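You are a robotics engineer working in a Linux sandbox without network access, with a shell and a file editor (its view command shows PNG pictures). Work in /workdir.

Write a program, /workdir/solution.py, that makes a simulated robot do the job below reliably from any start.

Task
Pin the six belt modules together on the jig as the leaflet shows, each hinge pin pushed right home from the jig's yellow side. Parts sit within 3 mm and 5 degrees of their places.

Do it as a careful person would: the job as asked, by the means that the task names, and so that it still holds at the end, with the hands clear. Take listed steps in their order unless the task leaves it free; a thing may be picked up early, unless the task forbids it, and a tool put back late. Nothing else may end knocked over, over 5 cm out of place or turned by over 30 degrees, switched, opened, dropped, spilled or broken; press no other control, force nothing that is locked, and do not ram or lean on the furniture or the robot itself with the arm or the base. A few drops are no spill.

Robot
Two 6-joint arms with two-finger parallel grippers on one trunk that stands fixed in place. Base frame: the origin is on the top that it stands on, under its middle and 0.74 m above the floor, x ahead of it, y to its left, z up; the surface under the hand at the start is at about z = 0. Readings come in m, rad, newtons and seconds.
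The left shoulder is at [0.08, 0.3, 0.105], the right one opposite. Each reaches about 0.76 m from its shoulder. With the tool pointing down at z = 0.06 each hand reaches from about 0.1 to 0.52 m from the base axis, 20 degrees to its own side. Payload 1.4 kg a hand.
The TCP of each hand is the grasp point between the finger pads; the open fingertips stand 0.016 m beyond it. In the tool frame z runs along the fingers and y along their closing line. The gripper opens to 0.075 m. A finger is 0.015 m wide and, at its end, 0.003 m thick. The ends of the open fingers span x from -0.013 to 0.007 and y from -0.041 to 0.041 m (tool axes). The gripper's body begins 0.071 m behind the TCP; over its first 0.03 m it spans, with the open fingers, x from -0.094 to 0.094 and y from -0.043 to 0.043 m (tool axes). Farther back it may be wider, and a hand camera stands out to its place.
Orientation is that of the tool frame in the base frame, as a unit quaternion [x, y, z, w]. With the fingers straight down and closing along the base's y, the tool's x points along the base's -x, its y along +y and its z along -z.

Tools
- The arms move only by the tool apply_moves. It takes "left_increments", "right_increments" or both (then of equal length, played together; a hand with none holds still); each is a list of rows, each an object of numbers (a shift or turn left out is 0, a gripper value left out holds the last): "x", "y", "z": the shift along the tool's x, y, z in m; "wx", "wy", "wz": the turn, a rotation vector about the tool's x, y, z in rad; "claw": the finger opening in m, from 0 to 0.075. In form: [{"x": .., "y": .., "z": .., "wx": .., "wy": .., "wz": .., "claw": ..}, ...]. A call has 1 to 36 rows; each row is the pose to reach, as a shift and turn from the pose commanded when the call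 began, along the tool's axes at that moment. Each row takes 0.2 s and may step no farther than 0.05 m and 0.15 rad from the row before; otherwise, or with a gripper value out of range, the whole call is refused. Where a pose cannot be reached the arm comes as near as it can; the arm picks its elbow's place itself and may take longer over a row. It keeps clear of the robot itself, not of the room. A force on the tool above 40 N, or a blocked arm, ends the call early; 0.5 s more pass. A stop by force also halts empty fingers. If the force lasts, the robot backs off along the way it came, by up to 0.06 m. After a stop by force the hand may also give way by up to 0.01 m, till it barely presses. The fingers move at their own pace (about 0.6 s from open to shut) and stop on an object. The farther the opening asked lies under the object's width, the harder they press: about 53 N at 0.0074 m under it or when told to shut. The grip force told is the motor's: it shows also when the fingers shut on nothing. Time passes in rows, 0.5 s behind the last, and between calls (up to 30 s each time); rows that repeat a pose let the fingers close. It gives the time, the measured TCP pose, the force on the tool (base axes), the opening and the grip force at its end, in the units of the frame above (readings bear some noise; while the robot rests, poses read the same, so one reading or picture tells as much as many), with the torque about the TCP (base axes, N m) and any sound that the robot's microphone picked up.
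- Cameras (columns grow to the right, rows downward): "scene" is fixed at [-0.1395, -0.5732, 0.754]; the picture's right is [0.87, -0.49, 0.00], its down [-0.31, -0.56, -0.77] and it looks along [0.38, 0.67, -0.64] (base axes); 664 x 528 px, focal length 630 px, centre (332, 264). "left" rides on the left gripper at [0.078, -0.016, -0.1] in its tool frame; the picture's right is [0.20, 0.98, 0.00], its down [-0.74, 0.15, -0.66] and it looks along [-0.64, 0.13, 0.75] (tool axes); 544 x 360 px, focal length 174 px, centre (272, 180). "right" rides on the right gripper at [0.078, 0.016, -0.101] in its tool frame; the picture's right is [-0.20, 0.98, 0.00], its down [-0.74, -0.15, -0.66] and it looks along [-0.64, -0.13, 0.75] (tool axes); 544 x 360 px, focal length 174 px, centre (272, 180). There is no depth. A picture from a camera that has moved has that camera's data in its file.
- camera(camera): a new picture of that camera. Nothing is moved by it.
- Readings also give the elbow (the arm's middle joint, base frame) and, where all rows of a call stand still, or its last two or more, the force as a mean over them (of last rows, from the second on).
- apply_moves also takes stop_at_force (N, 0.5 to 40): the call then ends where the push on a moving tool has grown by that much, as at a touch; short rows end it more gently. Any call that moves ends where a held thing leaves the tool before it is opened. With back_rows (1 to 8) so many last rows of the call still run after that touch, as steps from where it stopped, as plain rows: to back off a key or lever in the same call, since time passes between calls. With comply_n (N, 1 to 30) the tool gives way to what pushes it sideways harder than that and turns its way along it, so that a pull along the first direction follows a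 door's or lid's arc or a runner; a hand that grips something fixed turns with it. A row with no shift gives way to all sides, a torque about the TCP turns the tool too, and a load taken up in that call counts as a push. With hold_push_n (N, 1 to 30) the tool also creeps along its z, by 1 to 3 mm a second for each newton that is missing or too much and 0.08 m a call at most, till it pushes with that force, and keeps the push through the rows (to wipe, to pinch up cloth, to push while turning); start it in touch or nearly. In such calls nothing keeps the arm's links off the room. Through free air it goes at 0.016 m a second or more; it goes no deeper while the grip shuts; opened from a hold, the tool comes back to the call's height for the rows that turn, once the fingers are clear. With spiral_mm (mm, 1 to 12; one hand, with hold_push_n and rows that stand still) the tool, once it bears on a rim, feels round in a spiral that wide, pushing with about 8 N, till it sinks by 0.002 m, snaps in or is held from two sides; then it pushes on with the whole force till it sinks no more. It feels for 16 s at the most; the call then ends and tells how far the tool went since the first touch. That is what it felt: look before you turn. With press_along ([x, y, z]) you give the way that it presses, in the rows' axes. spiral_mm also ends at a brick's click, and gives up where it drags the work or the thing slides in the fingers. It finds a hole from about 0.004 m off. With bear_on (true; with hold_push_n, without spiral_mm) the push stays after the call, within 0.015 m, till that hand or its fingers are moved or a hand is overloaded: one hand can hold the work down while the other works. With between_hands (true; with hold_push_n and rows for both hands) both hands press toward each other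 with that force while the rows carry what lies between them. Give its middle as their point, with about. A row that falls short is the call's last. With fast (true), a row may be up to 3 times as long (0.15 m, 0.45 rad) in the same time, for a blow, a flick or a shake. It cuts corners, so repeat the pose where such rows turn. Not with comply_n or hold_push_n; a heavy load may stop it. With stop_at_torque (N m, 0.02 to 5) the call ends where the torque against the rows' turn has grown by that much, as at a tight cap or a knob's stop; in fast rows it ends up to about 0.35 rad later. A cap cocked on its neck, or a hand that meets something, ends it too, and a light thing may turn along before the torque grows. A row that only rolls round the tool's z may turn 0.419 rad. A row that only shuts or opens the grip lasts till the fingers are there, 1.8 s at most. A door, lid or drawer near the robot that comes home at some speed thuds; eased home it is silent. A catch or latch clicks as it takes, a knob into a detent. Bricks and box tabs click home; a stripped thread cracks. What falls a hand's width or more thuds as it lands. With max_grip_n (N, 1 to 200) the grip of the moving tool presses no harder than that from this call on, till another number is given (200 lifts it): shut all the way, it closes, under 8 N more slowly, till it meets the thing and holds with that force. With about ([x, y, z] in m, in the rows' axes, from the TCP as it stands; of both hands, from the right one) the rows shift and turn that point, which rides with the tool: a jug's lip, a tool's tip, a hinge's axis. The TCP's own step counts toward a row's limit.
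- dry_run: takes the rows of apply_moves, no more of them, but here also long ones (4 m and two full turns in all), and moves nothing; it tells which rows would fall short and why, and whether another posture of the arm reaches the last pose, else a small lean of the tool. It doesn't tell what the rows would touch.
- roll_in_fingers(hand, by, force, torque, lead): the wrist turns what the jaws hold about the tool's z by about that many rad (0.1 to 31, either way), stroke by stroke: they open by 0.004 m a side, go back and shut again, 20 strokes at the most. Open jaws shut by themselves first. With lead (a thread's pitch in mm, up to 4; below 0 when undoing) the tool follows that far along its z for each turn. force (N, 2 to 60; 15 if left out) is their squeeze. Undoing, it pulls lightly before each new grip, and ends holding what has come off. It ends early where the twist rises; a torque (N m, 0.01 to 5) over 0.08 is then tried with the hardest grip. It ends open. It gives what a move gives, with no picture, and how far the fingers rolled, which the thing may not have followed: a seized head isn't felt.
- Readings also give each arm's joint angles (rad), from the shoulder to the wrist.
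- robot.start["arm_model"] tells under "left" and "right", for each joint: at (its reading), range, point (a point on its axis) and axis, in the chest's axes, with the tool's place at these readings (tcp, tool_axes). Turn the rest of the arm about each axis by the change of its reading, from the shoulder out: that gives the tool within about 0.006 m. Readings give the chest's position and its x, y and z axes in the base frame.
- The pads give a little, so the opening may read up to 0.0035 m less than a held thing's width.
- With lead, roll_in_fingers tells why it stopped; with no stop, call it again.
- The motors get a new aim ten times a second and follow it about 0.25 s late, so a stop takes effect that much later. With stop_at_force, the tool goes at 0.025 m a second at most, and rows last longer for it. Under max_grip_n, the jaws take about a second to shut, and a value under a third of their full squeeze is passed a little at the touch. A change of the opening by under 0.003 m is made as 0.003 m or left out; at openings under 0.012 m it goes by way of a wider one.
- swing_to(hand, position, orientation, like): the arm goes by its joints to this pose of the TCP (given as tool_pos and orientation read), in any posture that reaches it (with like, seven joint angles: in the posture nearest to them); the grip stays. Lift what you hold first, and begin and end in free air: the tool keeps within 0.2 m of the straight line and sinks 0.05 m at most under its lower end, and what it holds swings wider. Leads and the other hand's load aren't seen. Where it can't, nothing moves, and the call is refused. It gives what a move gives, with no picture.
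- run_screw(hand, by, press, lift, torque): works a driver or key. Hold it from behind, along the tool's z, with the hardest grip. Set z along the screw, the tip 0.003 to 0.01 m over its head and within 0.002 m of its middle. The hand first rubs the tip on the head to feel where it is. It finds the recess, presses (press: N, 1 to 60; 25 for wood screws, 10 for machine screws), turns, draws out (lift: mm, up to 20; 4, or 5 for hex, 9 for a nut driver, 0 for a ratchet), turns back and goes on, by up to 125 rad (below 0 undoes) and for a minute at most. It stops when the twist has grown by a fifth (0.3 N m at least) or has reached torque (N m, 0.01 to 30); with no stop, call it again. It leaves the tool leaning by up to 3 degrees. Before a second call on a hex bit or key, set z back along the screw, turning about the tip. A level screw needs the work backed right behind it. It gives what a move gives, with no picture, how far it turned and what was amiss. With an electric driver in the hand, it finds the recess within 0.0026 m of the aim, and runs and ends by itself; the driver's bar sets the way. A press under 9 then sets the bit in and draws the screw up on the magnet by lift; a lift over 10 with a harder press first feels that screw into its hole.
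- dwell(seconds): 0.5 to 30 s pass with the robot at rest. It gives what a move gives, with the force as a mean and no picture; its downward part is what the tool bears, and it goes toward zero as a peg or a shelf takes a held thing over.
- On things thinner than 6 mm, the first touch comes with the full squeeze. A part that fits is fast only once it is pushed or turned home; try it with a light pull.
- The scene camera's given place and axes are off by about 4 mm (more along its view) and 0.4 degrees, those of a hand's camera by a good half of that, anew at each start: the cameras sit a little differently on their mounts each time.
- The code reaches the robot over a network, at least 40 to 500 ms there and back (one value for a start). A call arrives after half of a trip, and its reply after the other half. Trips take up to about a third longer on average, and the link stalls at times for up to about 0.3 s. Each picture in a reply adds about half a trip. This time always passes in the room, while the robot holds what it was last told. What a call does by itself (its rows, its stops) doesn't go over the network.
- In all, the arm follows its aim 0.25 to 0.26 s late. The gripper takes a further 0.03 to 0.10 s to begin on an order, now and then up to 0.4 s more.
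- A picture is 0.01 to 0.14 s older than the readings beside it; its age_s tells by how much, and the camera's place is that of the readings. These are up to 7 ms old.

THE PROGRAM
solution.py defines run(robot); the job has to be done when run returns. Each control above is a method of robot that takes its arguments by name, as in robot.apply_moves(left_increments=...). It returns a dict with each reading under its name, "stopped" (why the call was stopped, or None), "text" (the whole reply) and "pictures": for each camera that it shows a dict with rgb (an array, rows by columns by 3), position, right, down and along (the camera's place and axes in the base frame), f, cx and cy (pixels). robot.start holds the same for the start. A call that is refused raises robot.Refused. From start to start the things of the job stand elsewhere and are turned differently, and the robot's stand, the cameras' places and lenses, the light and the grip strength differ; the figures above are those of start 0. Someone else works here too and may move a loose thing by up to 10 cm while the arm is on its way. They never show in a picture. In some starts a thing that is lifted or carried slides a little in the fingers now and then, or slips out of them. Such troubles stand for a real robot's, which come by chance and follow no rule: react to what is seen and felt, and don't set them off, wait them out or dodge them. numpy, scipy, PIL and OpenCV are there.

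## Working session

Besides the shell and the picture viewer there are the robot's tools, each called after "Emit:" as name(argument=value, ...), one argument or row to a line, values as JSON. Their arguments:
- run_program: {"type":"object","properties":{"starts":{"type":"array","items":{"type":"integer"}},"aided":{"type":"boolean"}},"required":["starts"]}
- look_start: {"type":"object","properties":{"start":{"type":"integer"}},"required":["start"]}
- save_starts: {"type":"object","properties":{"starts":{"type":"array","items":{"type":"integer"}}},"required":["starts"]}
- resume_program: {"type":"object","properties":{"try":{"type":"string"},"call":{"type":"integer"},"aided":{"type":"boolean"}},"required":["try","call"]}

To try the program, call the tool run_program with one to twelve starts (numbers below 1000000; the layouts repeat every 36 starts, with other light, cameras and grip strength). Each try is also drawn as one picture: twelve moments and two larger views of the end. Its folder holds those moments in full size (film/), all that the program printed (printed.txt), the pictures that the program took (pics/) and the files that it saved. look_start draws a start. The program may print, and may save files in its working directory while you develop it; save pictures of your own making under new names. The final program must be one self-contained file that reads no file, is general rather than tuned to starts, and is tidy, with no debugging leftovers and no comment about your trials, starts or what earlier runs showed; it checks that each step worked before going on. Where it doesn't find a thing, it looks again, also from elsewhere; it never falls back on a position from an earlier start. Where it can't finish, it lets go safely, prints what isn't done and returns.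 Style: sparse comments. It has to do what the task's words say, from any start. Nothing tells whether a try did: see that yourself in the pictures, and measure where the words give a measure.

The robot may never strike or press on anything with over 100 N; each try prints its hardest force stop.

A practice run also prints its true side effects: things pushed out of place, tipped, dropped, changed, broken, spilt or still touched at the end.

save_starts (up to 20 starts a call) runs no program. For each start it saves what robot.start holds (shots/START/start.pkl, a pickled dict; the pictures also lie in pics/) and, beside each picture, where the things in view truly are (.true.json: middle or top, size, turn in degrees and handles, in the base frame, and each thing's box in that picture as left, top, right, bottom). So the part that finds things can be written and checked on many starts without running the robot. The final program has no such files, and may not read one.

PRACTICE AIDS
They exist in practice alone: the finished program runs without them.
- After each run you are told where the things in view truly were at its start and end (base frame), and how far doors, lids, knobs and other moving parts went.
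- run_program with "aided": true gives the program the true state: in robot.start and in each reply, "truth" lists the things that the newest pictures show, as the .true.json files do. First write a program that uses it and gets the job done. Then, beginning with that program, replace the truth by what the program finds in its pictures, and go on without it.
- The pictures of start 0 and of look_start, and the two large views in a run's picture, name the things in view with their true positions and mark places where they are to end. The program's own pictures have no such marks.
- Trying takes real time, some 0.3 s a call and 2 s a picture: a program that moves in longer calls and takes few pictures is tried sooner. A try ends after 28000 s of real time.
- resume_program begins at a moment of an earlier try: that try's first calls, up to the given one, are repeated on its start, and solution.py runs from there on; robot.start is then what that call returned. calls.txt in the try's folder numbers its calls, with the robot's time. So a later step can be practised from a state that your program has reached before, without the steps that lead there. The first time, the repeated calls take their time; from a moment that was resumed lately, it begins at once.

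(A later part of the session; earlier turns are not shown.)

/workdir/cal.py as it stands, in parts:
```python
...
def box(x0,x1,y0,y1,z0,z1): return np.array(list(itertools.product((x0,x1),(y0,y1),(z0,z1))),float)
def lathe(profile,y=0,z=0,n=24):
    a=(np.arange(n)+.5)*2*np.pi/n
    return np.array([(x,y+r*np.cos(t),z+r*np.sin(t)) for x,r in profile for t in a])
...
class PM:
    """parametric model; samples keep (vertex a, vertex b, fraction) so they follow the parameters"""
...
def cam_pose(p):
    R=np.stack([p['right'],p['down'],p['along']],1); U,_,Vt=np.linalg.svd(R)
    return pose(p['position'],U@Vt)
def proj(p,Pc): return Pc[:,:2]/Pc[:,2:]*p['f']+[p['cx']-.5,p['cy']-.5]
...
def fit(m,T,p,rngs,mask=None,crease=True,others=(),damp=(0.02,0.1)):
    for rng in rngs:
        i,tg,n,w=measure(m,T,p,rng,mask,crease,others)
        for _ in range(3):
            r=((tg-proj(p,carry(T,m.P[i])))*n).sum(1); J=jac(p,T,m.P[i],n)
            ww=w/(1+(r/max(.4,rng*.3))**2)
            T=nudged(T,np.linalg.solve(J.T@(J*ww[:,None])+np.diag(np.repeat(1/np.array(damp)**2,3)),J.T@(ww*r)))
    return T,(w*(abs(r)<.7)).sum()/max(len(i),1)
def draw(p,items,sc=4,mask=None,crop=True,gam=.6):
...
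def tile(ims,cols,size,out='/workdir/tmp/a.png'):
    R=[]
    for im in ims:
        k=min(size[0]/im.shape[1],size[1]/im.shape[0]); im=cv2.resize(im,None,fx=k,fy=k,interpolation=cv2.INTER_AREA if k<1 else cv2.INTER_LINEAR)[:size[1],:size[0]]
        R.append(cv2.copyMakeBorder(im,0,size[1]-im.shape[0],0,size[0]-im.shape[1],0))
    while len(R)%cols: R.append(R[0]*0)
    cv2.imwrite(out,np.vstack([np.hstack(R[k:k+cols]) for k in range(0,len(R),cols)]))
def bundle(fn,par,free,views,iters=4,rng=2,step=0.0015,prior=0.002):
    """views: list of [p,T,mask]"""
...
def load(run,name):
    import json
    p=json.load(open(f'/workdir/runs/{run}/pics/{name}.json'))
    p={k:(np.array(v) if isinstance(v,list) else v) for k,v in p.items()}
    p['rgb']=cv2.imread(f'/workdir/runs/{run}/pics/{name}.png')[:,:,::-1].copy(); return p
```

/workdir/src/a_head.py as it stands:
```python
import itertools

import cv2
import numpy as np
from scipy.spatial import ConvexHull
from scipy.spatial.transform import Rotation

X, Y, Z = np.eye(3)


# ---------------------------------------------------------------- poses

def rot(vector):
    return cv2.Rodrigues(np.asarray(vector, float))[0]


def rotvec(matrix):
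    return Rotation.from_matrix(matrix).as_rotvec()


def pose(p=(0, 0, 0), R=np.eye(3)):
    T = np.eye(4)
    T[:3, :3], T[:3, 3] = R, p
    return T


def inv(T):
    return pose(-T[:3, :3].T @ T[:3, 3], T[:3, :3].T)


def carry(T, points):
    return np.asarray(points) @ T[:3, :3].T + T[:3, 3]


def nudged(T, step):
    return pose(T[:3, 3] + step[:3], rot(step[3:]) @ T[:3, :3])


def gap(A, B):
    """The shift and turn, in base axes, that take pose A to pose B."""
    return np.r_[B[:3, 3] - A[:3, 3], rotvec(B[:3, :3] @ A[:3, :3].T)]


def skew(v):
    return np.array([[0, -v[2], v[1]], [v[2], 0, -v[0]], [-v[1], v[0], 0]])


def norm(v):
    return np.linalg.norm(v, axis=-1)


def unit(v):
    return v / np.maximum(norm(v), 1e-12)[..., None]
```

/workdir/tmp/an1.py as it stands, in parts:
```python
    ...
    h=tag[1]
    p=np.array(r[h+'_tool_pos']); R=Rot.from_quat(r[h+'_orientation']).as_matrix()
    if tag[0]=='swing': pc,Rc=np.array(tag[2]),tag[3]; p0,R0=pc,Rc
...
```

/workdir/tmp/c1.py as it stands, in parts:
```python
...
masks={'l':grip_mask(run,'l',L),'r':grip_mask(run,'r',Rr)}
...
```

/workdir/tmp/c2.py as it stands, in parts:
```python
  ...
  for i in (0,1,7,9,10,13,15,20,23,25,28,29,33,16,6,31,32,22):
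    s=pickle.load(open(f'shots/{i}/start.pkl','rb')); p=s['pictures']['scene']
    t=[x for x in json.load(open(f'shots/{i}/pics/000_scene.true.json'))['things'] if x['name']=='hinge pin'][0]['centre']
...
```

View /workdir/tmp/a.png

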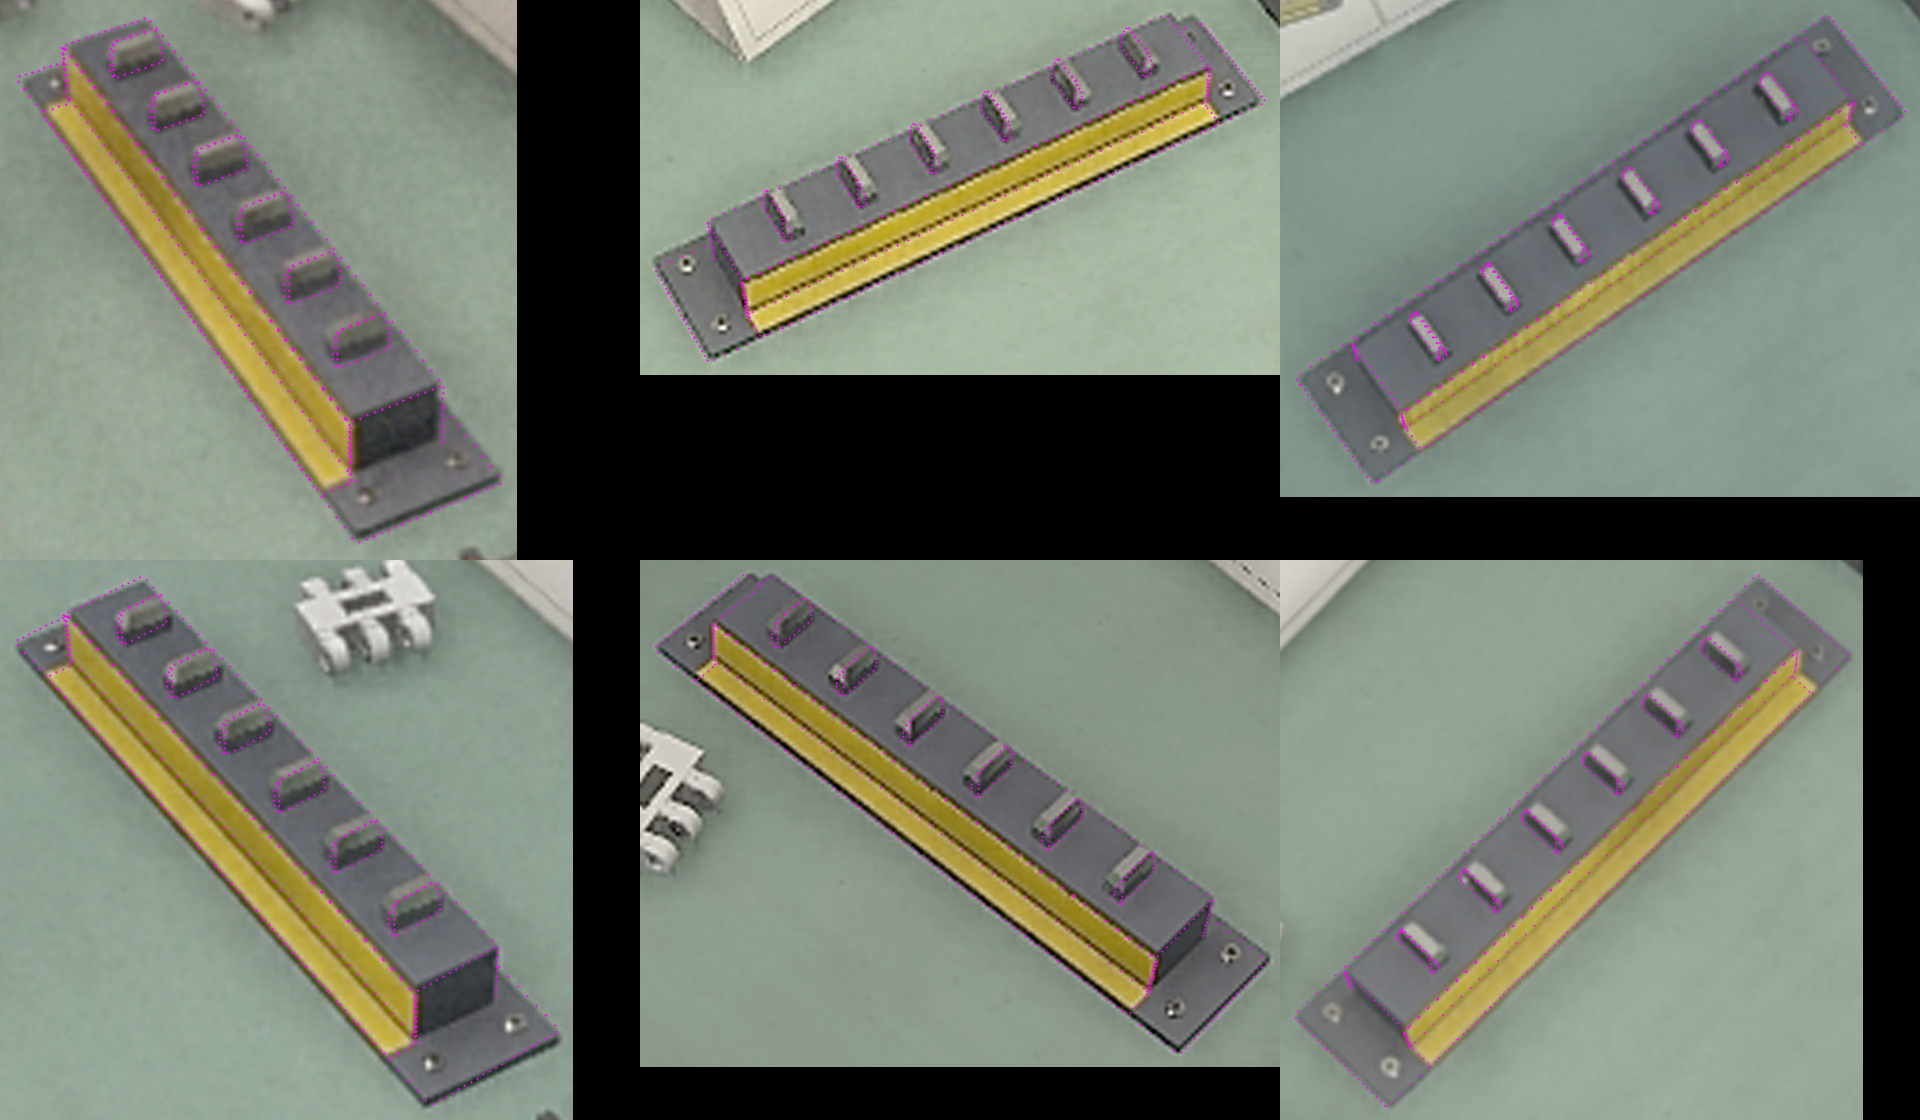

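```bash
cd /workdir; cat >> cal.py <<'E'
RNG=np.random.default_rng(0)
def multi(m,T,p,mk,sig,n=12,crease=True,rngs=(5,4,3,2,1.5),others=()):
    best=(-1,T)
    for k in range(n):
        B=T if k<n*.6 else best[1]; f=1 if k<n*.6 else .3
        T0=nudged(B,np.r_[RNG.normal(size=3)*sig[0]*f,0,0,0]) if k else T
        if k: T0=pose(R=rot(RNG.normal(size=3)*sig[1]*f))@T0
        T1,s=fit(m,T0,p,rngs,mk,crease,others,damp=(sig[0],max(sig[1],.002)))
        if s>best[0]: best=(s,T1)
    return best[1],best[0]
E
cat > tmp/c3.py <<'E'
__name__='x'
exec(open('/workdir/tmp/c1.py').read())
par=dict(px0=-30,px1=30,py=150,pz=3,bx0=-19,bx1=19,by=122,bz=33,sx0=-30,sx1=-19.5,sy=122,fz0=5,fz1=30,fy=122,gx=10,gy=4.3,gz=40,tx=8.5,ty=2,tz=47,gc=0,pitch=38)
m=PM(jig,par,.003); W=pose([.255,-.05,0]); views=[]
for run,n in [('005_start13',n) for n in L+Rr]+[('004_start13',n) for n in ('021_left','023_left','025_left')]:
    p=load(run,n); C=cam_pose(p); mk=masks[n[4]]
    T,s=multi(m,inv(C)@W,p,mk,(.004,.025),n=60,rngs=(6,4,3,2,1.5))
    print(n,round(s,2),gap(C,W@inv(T))*1e3)
    if s>.45: views.append([p,T,mk,n])
free=[k for k in par if k not in('pitch','sx1')]
for _ in range(3): par=bundle(jig,par,free,views,rng=2,step=.002)
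pickle.dump((par,views),open('tmp/jv.pkl','wb'))
m=PM(jig,par,.002)
tile([draw(v[0],[(m,v[1])],4,v[2]) for v in views[:16]],4,(480,400))
E
time python3 tmp/c3.py
```

```text
202_left 0.71 [ -1.04   4.09  -2.47  41.1  -20.2    7.69]
204_left 0.72 [ -1.22   2.23  -1.9   56.97 -30.66   8.36]
206_left 0.78 [ -2.02   4.88  -1.55  39.83 -21.7    6.  ]
208_left 0.49 [  1.45   9.65  -1.6    8.99  11.96 -15.14]
210_left 0.46 [  4.33  18.7    5.47 -19.13  49.77 -49.9 ]
213_left 0.47 [ -0.52   5.71 -10.65  36.67 -17.83  11.45]
216_left 0.73 [-1.38  6.22 -1.51 54.65 -5.63  7.38]
219_right 0.63 [  -5.55   32.33    0.46 -135.19  -43.57  -72.2 ]
221_right 0.54 [-11.96   0.62  -6.55  -7.29 -40.11 -36.38]
224_right 0.57 [ -6.61  -0.26   4.25 -10.89  -3.13 -36.31]
226_right 0.56 [  6.01   7.04  -2.69 -32.2   19.77 -55.58]
228_right 0.47 [  8.35  -2.65  -5.38   0.22  12.17 -20.78]
230_right 0.52 [ -3.95   8.76   1.79   1.76  -2.81 -40.32]
232_right 0.62 [ -3.82   6.01  -1.31 -61.04 -41.8  -32.05]
234_right 0.53 [  3.89   4.7    4.25 -15.11  20.35 -41.01]
237_right 0.56 [  9.32  -8.19   1.87  11.01  33.27 -24.24]
021_left 0.74 [-1.95  1.03 -5.12 34.83 -1.31  4.67]
023_left 0.68 [-1.23  1.88 -4.63 36.67  4.5   4.17]
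025_left 0.68 [ 0.24  2.92 -1.71 43.26 -8.23 10.82]
score [0.8  0.76 0.84 0.56 0.51 0.68 0.74 0.72 0.63 0.53 0.64 0.58 0.58 0.71 0.46 0.61 0.82 0.73 0.78]
{'px0': (-31.32, 0.12), 'px1': (28.2, 0.14), 'py': (149.83, 0.14), 'pz': (5.21, 0.1), 'bx0': (-20.13, 0.13), 'bx1': (17.64, 0.15), 'by': (122.8, 0.11), 'bz': (35.19, 0.15), 'sx0': (-31.33, 0.12), 'sy': (123.86, 0.15), 'fz0': (6.62, 0.15), 'fz1': (31.19, 0.17), 'fy': (123.03, 0.16), 'gx': (10.35, 0.04), 'gy': (4.57, 0.04), 'gz': (42.53, 0.33), 'tx': (8.7, 0.05), 'ty': (2.69, 0.03), 'tz': (49.23, 0.16), 'gc': (-1.97, 0.15)}
score [0.85 0.81 0.88 0.61 0.52 0.64 0.81 0.79 0.71 0.53 0.68 0.64 0.6  0.78 0.51 0.7  0.86 0.71 0.81]
{'px0': (-31.57, 0.82), 'px1': (27.87, 0.82), 'py': (149.84, 0.13), 'pz': (5.2, 0.1), 'bx0': (-20.09, 0.82), 'bx1': (17.63, 0.82), 'by': (123.98, 0.1), 'bz': (35.38, 0.14), 'sx0': (-31.59, 0.82), 'sy': (124.9, 0.12), 'fz0': (6.38, 0.14), 'fz1': (30.4, 0.14), 'fy': (124.69, 0.13), 'gx': (10.52, 0.04), 'gy': (4.56, 0.04), 'gz': (43.1, 0.29), 'tx': (8.7, 0.05), 'ty': (2.7, 0.03), 'tz': (49.45, 0.15), 'gc': (-2.11, 0.82)}
score [0.86 0.81 0.88 0.64 0.56 0.73 0.79 0.83 0.73 0.6  0.71 0.67 0.58 0.8  0.45 0.83 0.86 0.71 0.82]
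{'px0': (-32.39, 0.82), 'px1': (27.03, 0.82), 'py': (149.81, 0.12), 'pz': (5.08, 0.1), 'bx0': (-20.83, 0.82), 'bx1': (17.29, 0.82), 'by': (124.45, 0.08), 'bz': (35.34, 0.14), 'sx0': (-32.39, 0.82), 'sy': (125.05, 0.12), 'fz0': (6.38, 0.14), 'fz1': (29.99, 0.14), 'fy': (124.97, 0.12), 'gx': (10.52, 0.04), 'gy': (4.53, 0.04), 'gz': (43.23, 0.27), 'tx': (8.68, 0.05), 'ty': (2.7, 0.03), 'tz': (49.49, 0.14), 'gc': (-2.89, 0.82)}
real	0m15.354s
user	0m15.375s
sys	0m0.220s
```

View /workdir/tmp/a.png

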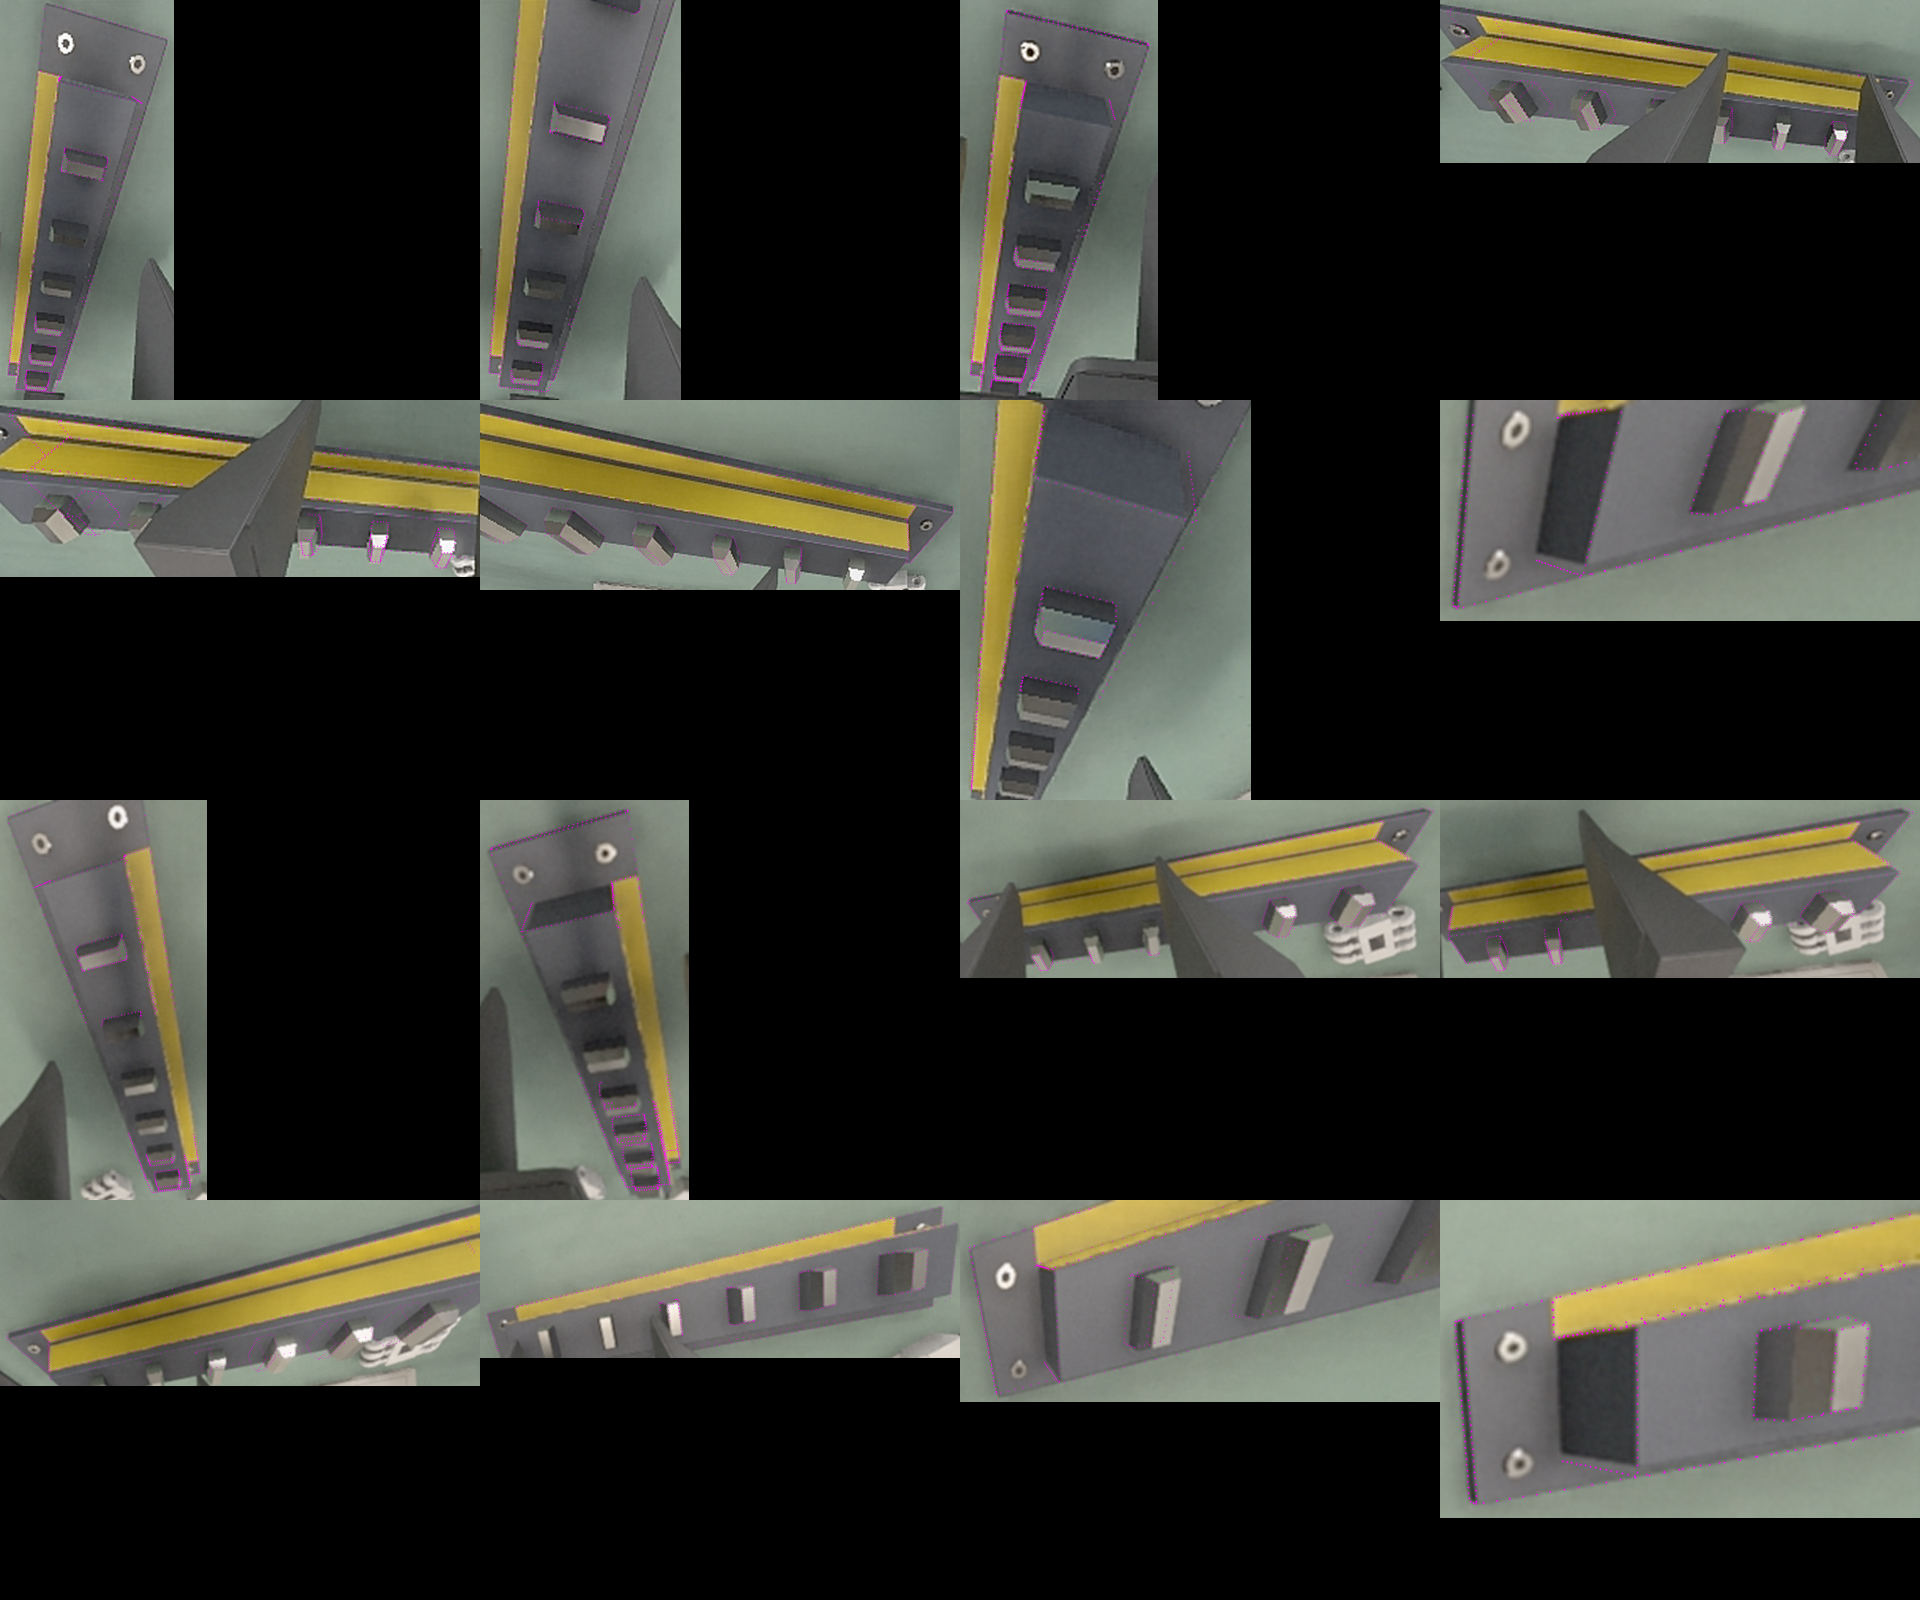

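```bash
cd /workdir; cat > tmp/models.py <<'E'
exec(open('/workdir/cal.py').read())
JP=dict(px=30,py=150,pz=5,bx=18,by=125,bz=35.5,sx0=-30,sy=125,fz0=6.5,fz1=30,fy=125,gx=10.5,gy=4.5,gz=43,tx=8.7,ty=2.7,tz=49.5,pitch=38)
def jig(q):
    g=lambda *k:[q[a]*1e-3 if a[0]!='-' else -q[a[1:]]*1e-3 for a in k]
    S=[(box(*g('-px','px','-py','py'),0,*g('pz')),0),(box(*g('-bx','bx','-by','by','pz','bz')),0),
       (box(*g('sx0','-bx','-sy','sy','pz'),q['pz']*1e-3+.0002),1),(box(-q['bx']*1e-3-.0002,*g('-bx','-fy','fy','fz0','fz1')),1)]
    for k in range(6):
        c=np.array([0,(k-2.5)*q['pitch'],0])*1e-3
        S.append((np.vstack([box(*g('-gx','gx','-gy','gy','bz','gz')),box(*g('-tx','tx','-ty','ty','tz','tz'))[::2]])+c,2))
    return S
MP=dict(lx=27.5,by=9.5,h=8,sx=11,sy=5,k0=23.7,kp=19,kw=3.8,r=8,ky=19,nz=7,ch=.6,fx=27,fy=2,fz=36,hr=3.2)
def module(q,fin=False):
    q={k:v*1e-3 for k,v in q.items()}; S=[]
    for s in (1,-1):
        F=np.array([s,s,1])
        S+=[(box(q['sx'],q['lx'],-q['by'],q['by'],-q['h'],q['h'])*F,0),(box(-q['sx'],q['sx'],q['sy'],q['by'],-q['h'],q['h'])*F,0)]
        for k in range(3):
            x=q['k0']-k*q['kp']; w=q['kw']; r=q['r']; c=q['ch']
            S.append((lathe([(x-w,r-c),(x-w+c,r),(x+w-c,r),(x+w,r-c)],q['ky'],n=20)*F,0))
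            S.append((box(x-w,x+w,q['by'],q['ky'],-q['nz'],q['nz'])*F,0,False))
    if fin: S.append((box(-q['fx'],q['fx'],-q['fy'],q['fy'],q['h'],q['fz']),0))
    return S
def flight(q): return module(q,True)
def grip_mask(run,names):
    st=np.stack([load(run,n)['rgb'].astype(float).max(2) for n in names])
    m=(np.percentile(st,85,axis=0)<95); m[:130]=0
    return cv2.dilate(cv2.morphologyEx(m.astype(np.uint8),cv2.MORPH_CLOSE,np.ones((9,9))),np.ones((7,7)))>0
L=['202_left','204_left','206_left','208_left','210_left','213_left','216_left']; Rr=['219_right','221_right','224_right','226_right','228_right','230_right','232_right','234_right','237_right']
masks={'l':grip_mask('005_start13',L),'r':grip_mask('005_start13',Rr)}
E
cat > tmp/c4.py <<'E'
exec(open('/workdir/tmp/models.py').read())
par=dict(JP)
m=PM(jig,par,.003); W=pose([.255,-.05,0]); views=[]
for run,n in [('005_start13',n) for n in L+Rr]+[('004_start13',n) for n in ('021_left','023_left','025_left')]:
    p=load(run,n); C=cam_pose(p); mk=masks[n[4]]
    T,s=multi(m,inv(C)@W,p,mk,(.004,.025),n=100,rngs=(6,4,3,2,1.5))
    print(n,round(s,2),gap(C,W@inv(T))*1e3)
    if s>.65: views.append([p,T,mk,n])
free=[k for k in par if k not in('pitch',)]
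for _ in range(2): par=bundle(jig,par,free,views,rng=2,step=.002)
pickle.dump((par,views),open('tmp/jv.pkl','wb'))
# modules
things=[([.21,.149],53,0),([.304,.207],25,1),([.333,.11],117,0),([.164,.304],149,0),([.273,.398],51,1),([.376,.368],-30,0)]
V=[[],[]]; ms=[PM(module,MP,.002),PM(flight,MP,.002)]
for n in ('004','006','009','011','013','016','018','021','023','025'):
    p=load('004_start13',n+'_left'); C=cam_pose(p)
    C=nudged(C,np.array([-1,3,-2,38,-8,7])*1e-3)
    for xy,a,k in things:
        T=inv(C)@pose([*xy,.008],rot([0,0,np.radians(a+90)]))
        if not 0.03<T[2,3]<.19: continue
        u=proj(p,T[None,:3,3])[0]
        if not(30<u[0]<510 and 20<u[1]<340) or masks['l'][int(u[1]),int(u[0])]: continue
        T,s=multi(ms[k],T,p,masks['l'],(.003,.02),n=30)
        print(n,k,round(s,2),end='; ')
        if s>.55: V[k].append([p,T,masks['l']])
par=dict(MP)
for _ in range(2): par=bundle(module,par,['by','h','sx','sy','k0','kp','kw','r','ky'],V[0],step=.001)
par=bundle(flight,par,['fx','fy','fz','by','h','k0','kp','kw','r','ky'],V[1],step=.001)
ms=[PM(module,par,.001),PM(flight,par,.001)]
tile([draw(v[0],[(ms[k],v[1])],6,v[2]) for k in (0,1) for v in V[k][1:5]],4,(480,440))
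E
time python3 tmp/c4.py
```

```text
202_left 0.88 [ 3.1   4.23  0.04 40.01  1.88  6.22]
204_left 0.85 [ 3.71  4.32 -0.53 43.2  -1.73  8.33]
206_left 0.91 [ 2.46  4.3   1.14 40.73  4.43  4.2 ]
208_left 0.85 [ 2.65  3.53 -4.49 39.14  2.22  9.17]
210_left 0.84 [ 2.77  4.28 -5.66 41.12 -2.66  8.02]
213_left 0.68 [ 2.38  6.13 -4.64 35.62 11.28  7.63]
216_left 0.84 [ 0.99  6.53 -1.79 38.48  6.97  4.28]
219_right 0.83 [  1.41   2.63  -0.12  -6.57  -8.68 -38.77]
221_right 0.69 [ -6.24   0.29  -2.87  -6.6   -7.85 -34.59]
224_right 0.73 [ -6.21  -0.31  -2.35  -6.53  -9.3  -36.22]
226_right 0.68 [  2.92   0.59  -4.02  -8.19  -4.26 -36.97]
228_right 0.71 [  0.35   0.59  -7.2   -9.04 -27.49 -37.92]
230_right 0.67 [  2.57   0.91  -0.57   7.2    9.89 -35.35]
232_right 0.81 [  1.88   1.58  -5.31 -22.19 -10.05 -34.92]
234_right 0.79 [  2.05   1.56  -2.44   0.11  -6.03 -38.11]
237_right 0.84 [  2.69   1.86  -2.39 -24.72  -9.29 -34.66]
021_left 0.81 [ 1.52  1.5  -2.41 32.73 16.14  4.32]
023_left 0.85 [ 0.66  2.33 -2.36 34.17 14.65  4.8 ]
025_left 0.84 [ 2.58  3.94 -0.   37.91  4.    8.46]
score [0.87 0.85 0.9  0.88 0.85 0.86 0.87 0.85 0.69 0.72 0.74 0.72 0.78 0.82 0.78 0.84 0.82 0.87 0.85]
{'px': (29.61, 0.03), 'py': (149.66, 0.1), 'pz': (5.16, 0.09), 'bx': (17.92, 0.03), 'by': (124.59, 0.07), 'bz': (35.22, 0.1), 'sx0': (-29.62, 0.04), 'sy': (125.12, 0.1), 'fz0': (5.64, 0.11), 'fz1': (29.47, 0.11), 'fy': (125.04, 0.11), 'gx': (10.54, 0.03), 'gy': (4.52, 0.04), 'gz': (43.21, 0.24), 'tx': (8.65, 0.05), 'ty': (2.72, 0.03), 'tz': (49.38, 0.11)}
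score [0.87 0.85 0.9  0.88 0.85 0.85 0.87 0.85 0.69 0.72 0.74 0.72 0.78 0.83 0.78 0.84 0.82 0.87 0.85]
{'px': (29.61, 0.03), 'py': (149.67, 0.1), 'pz': (5.16, 0.09), 'bx': (17.92, 0.03), 'by': (124.57, 0.07), 'bz': (35.22, 0.1), 'sx0': (-29.62, 0.04), 'sy': (125.13, 0.1), 'fz0': (5.64, 0.11), 'fz1': (29.47, 0.12), 'fy': (125.07, 0.11), 'gx': (10.54, 0.03), 'gy': (4.52, 0.04), 'gz': (43.24, 0.24), 'tx': (8.65, 0.05), 'ty': (2.72, 0.03), 'tz': (49.39, 0.11)}
006 1 0.77; 009 1 0.78; 009 0 0.63; 011 1 0.8; 011 0 0.76; 013 1 0.81; 013 0 0.72; 016 0 0.71; 016 0 0.67; 018 1 0.75; 018 0 0.65; 018 0 0.7; 021 0 0.66; 023 0 0.66; 025 0 0.63; score [0.76 0.76 0.78 0.76 0.74 0.76 0.72 0.73 0.7  0.74]
{'by': (10.18, 0.04), 'h': (7.82, 0.08), 'sx': (10.97, 0.06), 'sy': (4.97, 0.04), 'k0': (23.28, 0.07), 'kp': (18.66, 0.04), 'kw': (4.2, 0.02), 'r': (7.73, 0.1), 'ky': (19.27, 0.1)}
score [0.79 0.78 0.79 0.76 0.73 0.76 0.75 0.72 0.7  0.76]
{'by': (10.19, 0.04), 'h': (7.85, 0.08), 'sx': (10.97, 0.06), 'sy': (4.98, 0.04), 'k0': (23.28, 0.07), 'kp': (18.66, 0.04), 'kw': (4.28, 0.02), 'r': (7.6, 0.11), 'ky': (19.39, 0.11)}
score [0.81 0.84 0.84 0.85 0.8 ]
{'fx': (26.78, 0.1), 'fy': (2.31, 0.05), 'fz': (35.65, 0.29), 'by': (10.19, 0.08), 'h': (7.86, 0.13), 'k0': (23.36, 0.11), 'kp': (18.62, 0.06), 'kw': (4.15, 0.04), 'r': (7.73, 0.14), 'ky': (19.2, 0.15)}
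real	0m30.424s
user	0m30.451s
sys	0m0.220s
```

View /workdir/tmp/a.png

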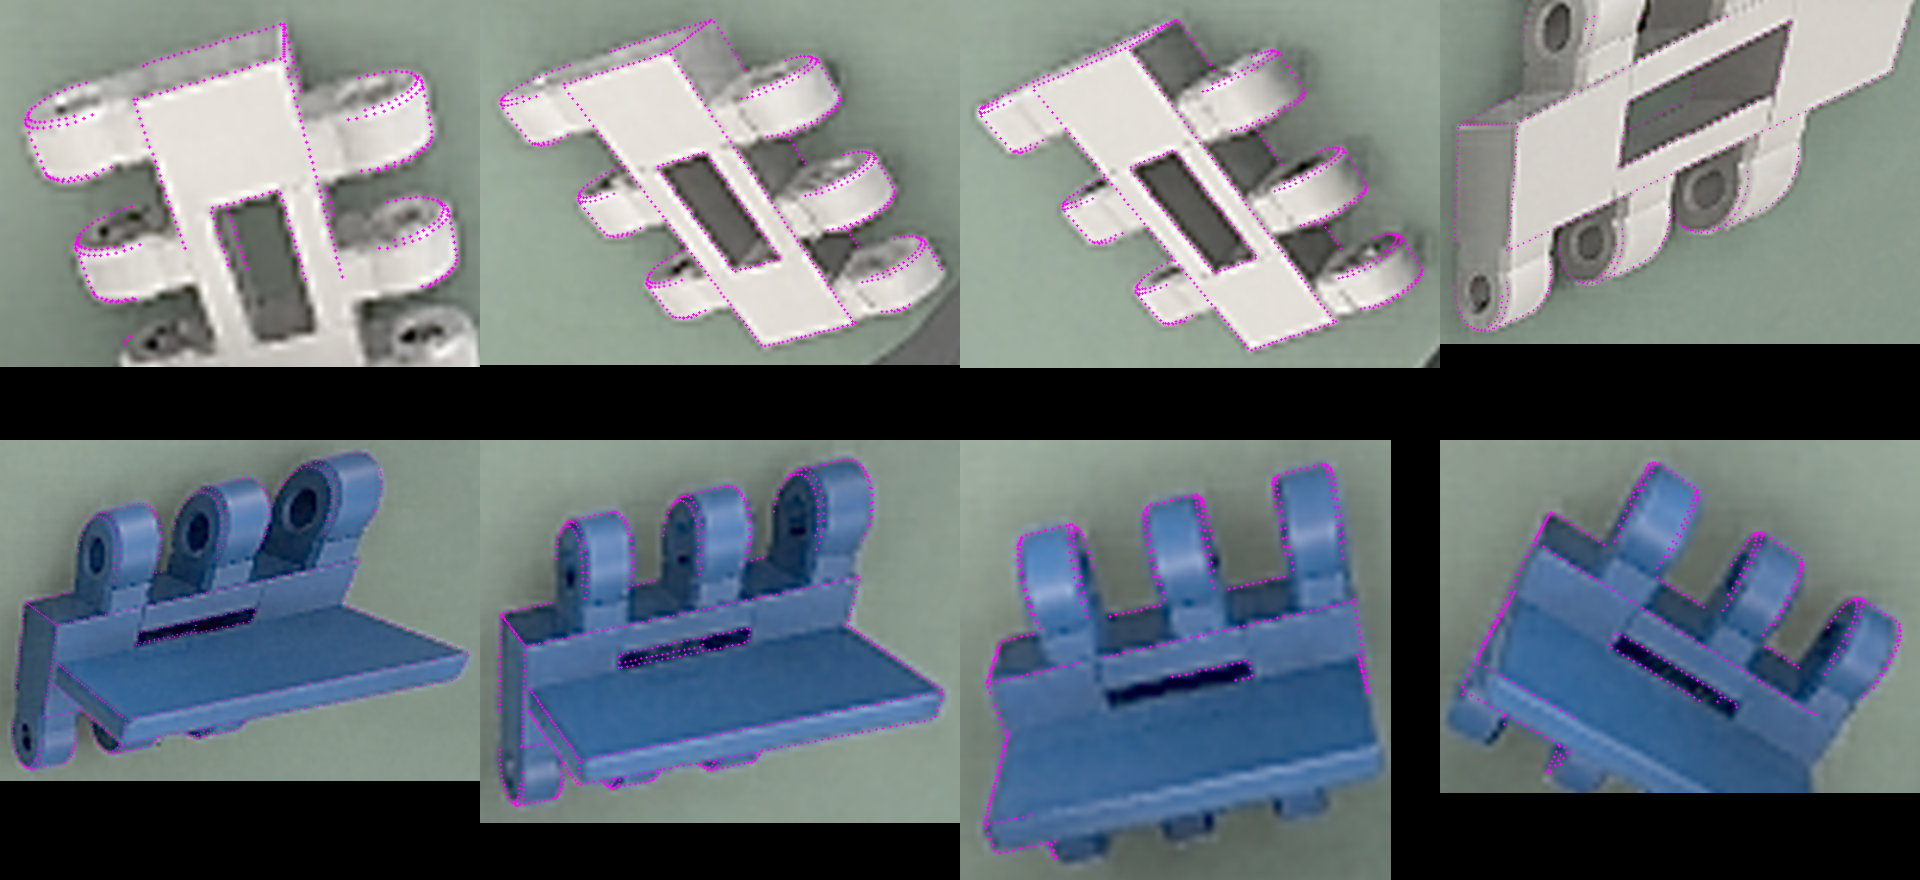

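```bash
cd /workdir; cat >> tmp/models.py <<'E'
JP.update(px=29.6,py=149.7,pz=5.1,bx=17.9,by=124.6,bz=35.2,sx0=-29.6,sy=125,fz0=5.7,fz1=29.5,fy=125,gz=43.2,tz=49.4)
MP.update(by=10.2,h=7.9,k0=23.3,kp=18.65,kw=4.2,r=7.8,ky=19.1,fx=26.8,fy=2.3,fz=35.9,nz=7.5)
RP=dict(ax=24,ay=108,az=3,rx=18,rz=18,x0=-34,x1=-24,x2=30,x3=34,hr=6,sr=2.7,tr=1.2,pz=21,y0=86,y1=41,y2=0,y3=-45,y4=-86,rc=0)
def rack(q):
    q={k:v*1e-3 for k,v in q.items()}; c=np.array([q['rc'],0,0])
    S=[(box(-q['ax'],q['ax'],-q['ay'],q['ay'],0,q['az'])+c,0),(box(-q['ax'],-q['rx'],-q['ay'],q['ay'],q['az'],q['rz'])+c,0),(box(q['rx'],q['ax'],-q['ay'],q['ay'],q['az'],q['rz'])+c,0)]
    for k in range(5):
        y=q['y%d'%k]
        S+=[(lathe([(q['x0'],q['hr']),(q['x1'],q['hr'])],y,q['pz']),1),(lathe([(q['x1'],q['sr']),(q['x2'],q['sr']),(q['x3'],q['tr'])],y,q['pz'],n=16),2)]
    return S
E
cat > tmp/c5.py <<'E'
exec(open('/workdir/tmp/models.py').read())
par=dict(RP); m=PM(rack,par,.002); W=pose([.267,-.339,0]); views=[]
for run,n in [('005_start13',n+'_right') for n in ('219','230','234','237','239','250','226')]+[('004_start13',n+'_right') for n in ('028','030','032')]:
    p=load(run,n); C=nudged(cam_pose(p),np.array([1,1,-2,-7,-8,-37])*1e-3); mk=masks['r'] if n[:3]!='250' else None
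    T,s=multi(m,inv(C)@W,p,mk,(.003,.015),n=60,rngs=(5,4,3,2,1.5))
    print(n,round(s,2),gap(cam_pose(p),W@inv(T))*1e3)
    if s>.4: views.append([p,T,mk,n])
free=[k for k in par if k not in('x0','y0','y4','pz')]
for _ in range(3): par=bundle(rack,par,free,views,rng=2.5,step=.001)
m=PM(rack,par,.001)
tile([draw(v[0],[(m,v[1])],4,v[2],gam=.5) for v in views if v[3][:3] in ('219','239','250','030','032','234')],3,(640,440))
E
time python3 tmp/c5.py
```

```text
219_right 0.45 [  5.21   1.7   -0.57   1.58  23.12 -39.53]
230_right 0.43 [ -3.6    2.28   0.87  17.83  -3.31 -26.52]
234_right 0.39 [  2.89   1.7   -1.71  -0.92  13.03 -40.13]
237_right 0.42 [  9.78   2.31   1.68  -4.99  37.58 -58.45]
239_right 0.31 [  0.89   1.81   0.2   18.79   7.14 -34.45]
250_right 0.42 [  1.49  -3.06   2.8   11.83 -19.57 -26.7 ]
226_right 0.49 [ -0.04   2.52  -5.4  -13.43  -7.51 -39.96]
028_right 0.45 [  5.23   2.08  -0.83  -0.26  23.36 -38.97]
030_right 0.4 [  2.31   0.89  -1.04   6.68   8.91 -37.84]
032_right 0.39 [ -0.53  -2.67  -2.78  19.27  32.81 -37.08]
score [0.49 0.44 0.44 0.43 0.51 0.48 0.42]
{'ax': (24.04, 0.06), 'ay': (106.33, 0.15), 'az': (3.33, 0.17), 'rx': (17.77, 0.06), 'rz': (17.21, 0.12), 'x1': (-22.35, 0.05), 'x2': (29.41, 0.47), 'x3': (34.23, 1.93), 'hr': (5.93, 0.03), 'sr': (2.58, 0.01), 'tr': (1.17, 0.56), 'y1': (41.4, 0.08), 'y2': (-0.11, 0.1), 'y3': (-44.84, 0.08), 'rc': (2.53, 0.07)}
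score [0.55 0.5  0.51 0.43 0.56 0.55 0.48]
{'ax': (23.71, 0.05), 'ay': (104.58, 0.09), 'az': (4.22, 0.14), 'rx': (17.53, 0.05), 'rz': (17.2, 0.11), 'x1': (-21.91, 0.05), 'x2': (28.64, 0.41), 'x3': (34.21, 1.93), 'hr': (5.9, 0.03), 'sr': (2.56, 0.01), 'tr': (1.08, 0.55), 'y1': (41.25, 0.07), 'y2': (-0.51, 0.09), 'y3': (-45.03, 0.07), 'rc': (3.33, 0.06)}
score [0.56 0.51 0.52 0.42 0.55 0.56 0.51]
{'ax': (23.51, 0.05), 'ay': (104.36, 0.09), 'az': (4.47, 0.15), 'rx': (17.51, 0.05), 'rz': (17.14, 0.11), 'x1': (-21.91, 0.05), 'x2': (27.93, 0.47), 'x3': (34.23, 1.95), 'hr': (5.87, 0.03), 'sr': (2.57, 0.02), 'tr': (1.16, 0.47), 'y1': (41.27, 0.07), 'y2': (-0.53, 0.09), 'y3': (-45.03, 0.07), 'rc': (3.48, 0.06)}
real	0m25.137s
user	0m25.263s
sys	0m0.076s
```

View /workdir/tmp/a.png

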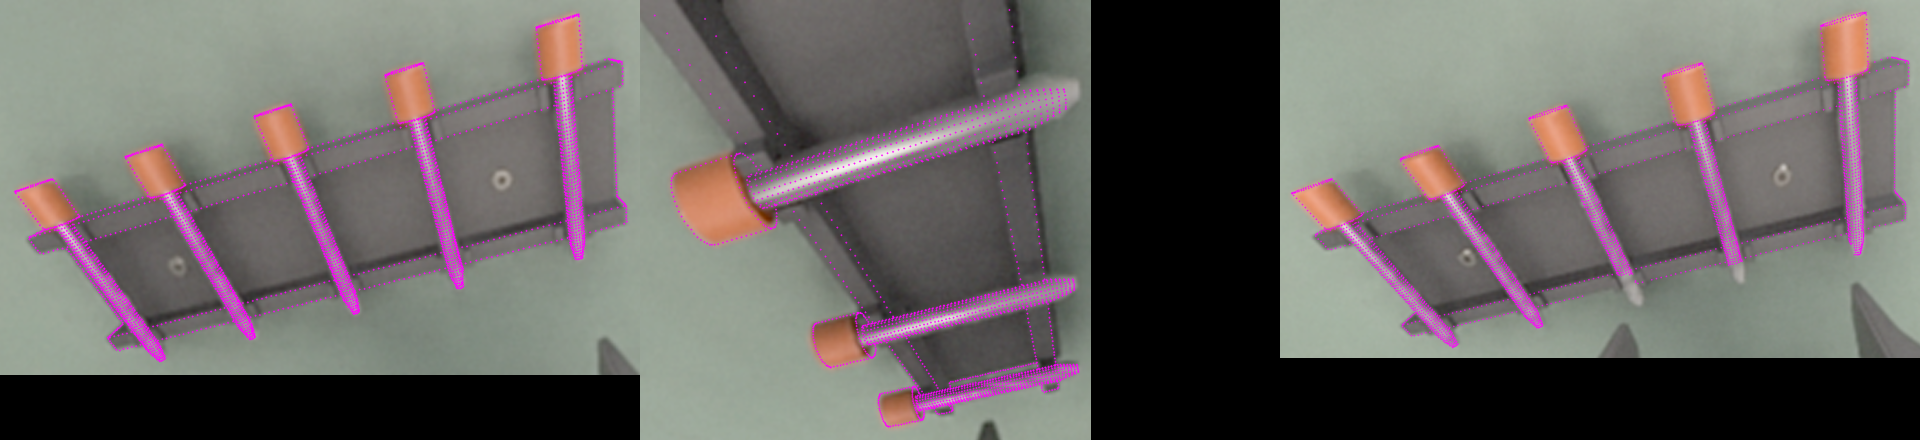

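```bash
cd /workdir; cat > tmp/c6.py <<'E'
exec(open('/workdir/cal.py').read())
ims=[]
for n in ('216_left','199_left','239_right','250_right'):
    p=load('005_start13',n); im=((p['rgb'][:,:,::-1]/255.)**.5*255).astype(np.uint8)[135:335,110:440]
    im=cv2.resize(im,None,fx=3,fy=3,interpolation=cv2.INTER_CUBIC)
    for x in range(120,440,20): cv2.putText(im,str(x),((x-110)*3-10,12),0,.35,(0,0,255),1); cv2.line(im,((x-110)*3+1,14),((x-110)*3+1,20),(0,0,255))
    for y in range(140,335,20): cv2.putText(im,str(y),(0,(y-135)*3+5),0,.35,(0,0,255),1)
    ims.append(im)
tile(ims,2,(990,600))
log=pickle.load(open('runs/005_start13/log.pkl','rb'))
for h in ('left','right'):
    A=[]
    for tag,r in log:
        if tag[0]=='cam' and tag[1]==h:
            if h+'_tool_pos' in r: last=r
            T=pose(last[h+'_tool_pos'],Rotation.from_quat(last[h+'_orientation']).as_matrix()); A.append(inv(T)@cam_pose(r['pictures'][h]))
        else: last=r
    A=np.array(A); print(h,np.round(A.mean(0)[:3],4).tolist(),A.std(0)[:3].max())
print(log[3][1].keys()); print([r for t,r in log if t[0]=='cam'][0].keys())
E
python3 tmp/c6.py
```

```text
left [[0.2035, -0.7386, -0.6427, 0.0779], [0.9791, 0.1535, 0.1337, -0.0152], [-0.0001, -0.6564, 0.7544, -0.101]] 0.0013276682662082678
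right [[-0.2026, -0.7381, -0.6436, 0.0786], [0.9793, -0.1529, -0.1329, 0.0167], [-0.0003, -0.6571, 0.7538, -0.1011]] 0.0018132355023421623
dict_keys(['stopped', 'text', 'taken', 'pictures'])
dict_keys(['stopped', 'text', 'taken', 'pictures'])
```

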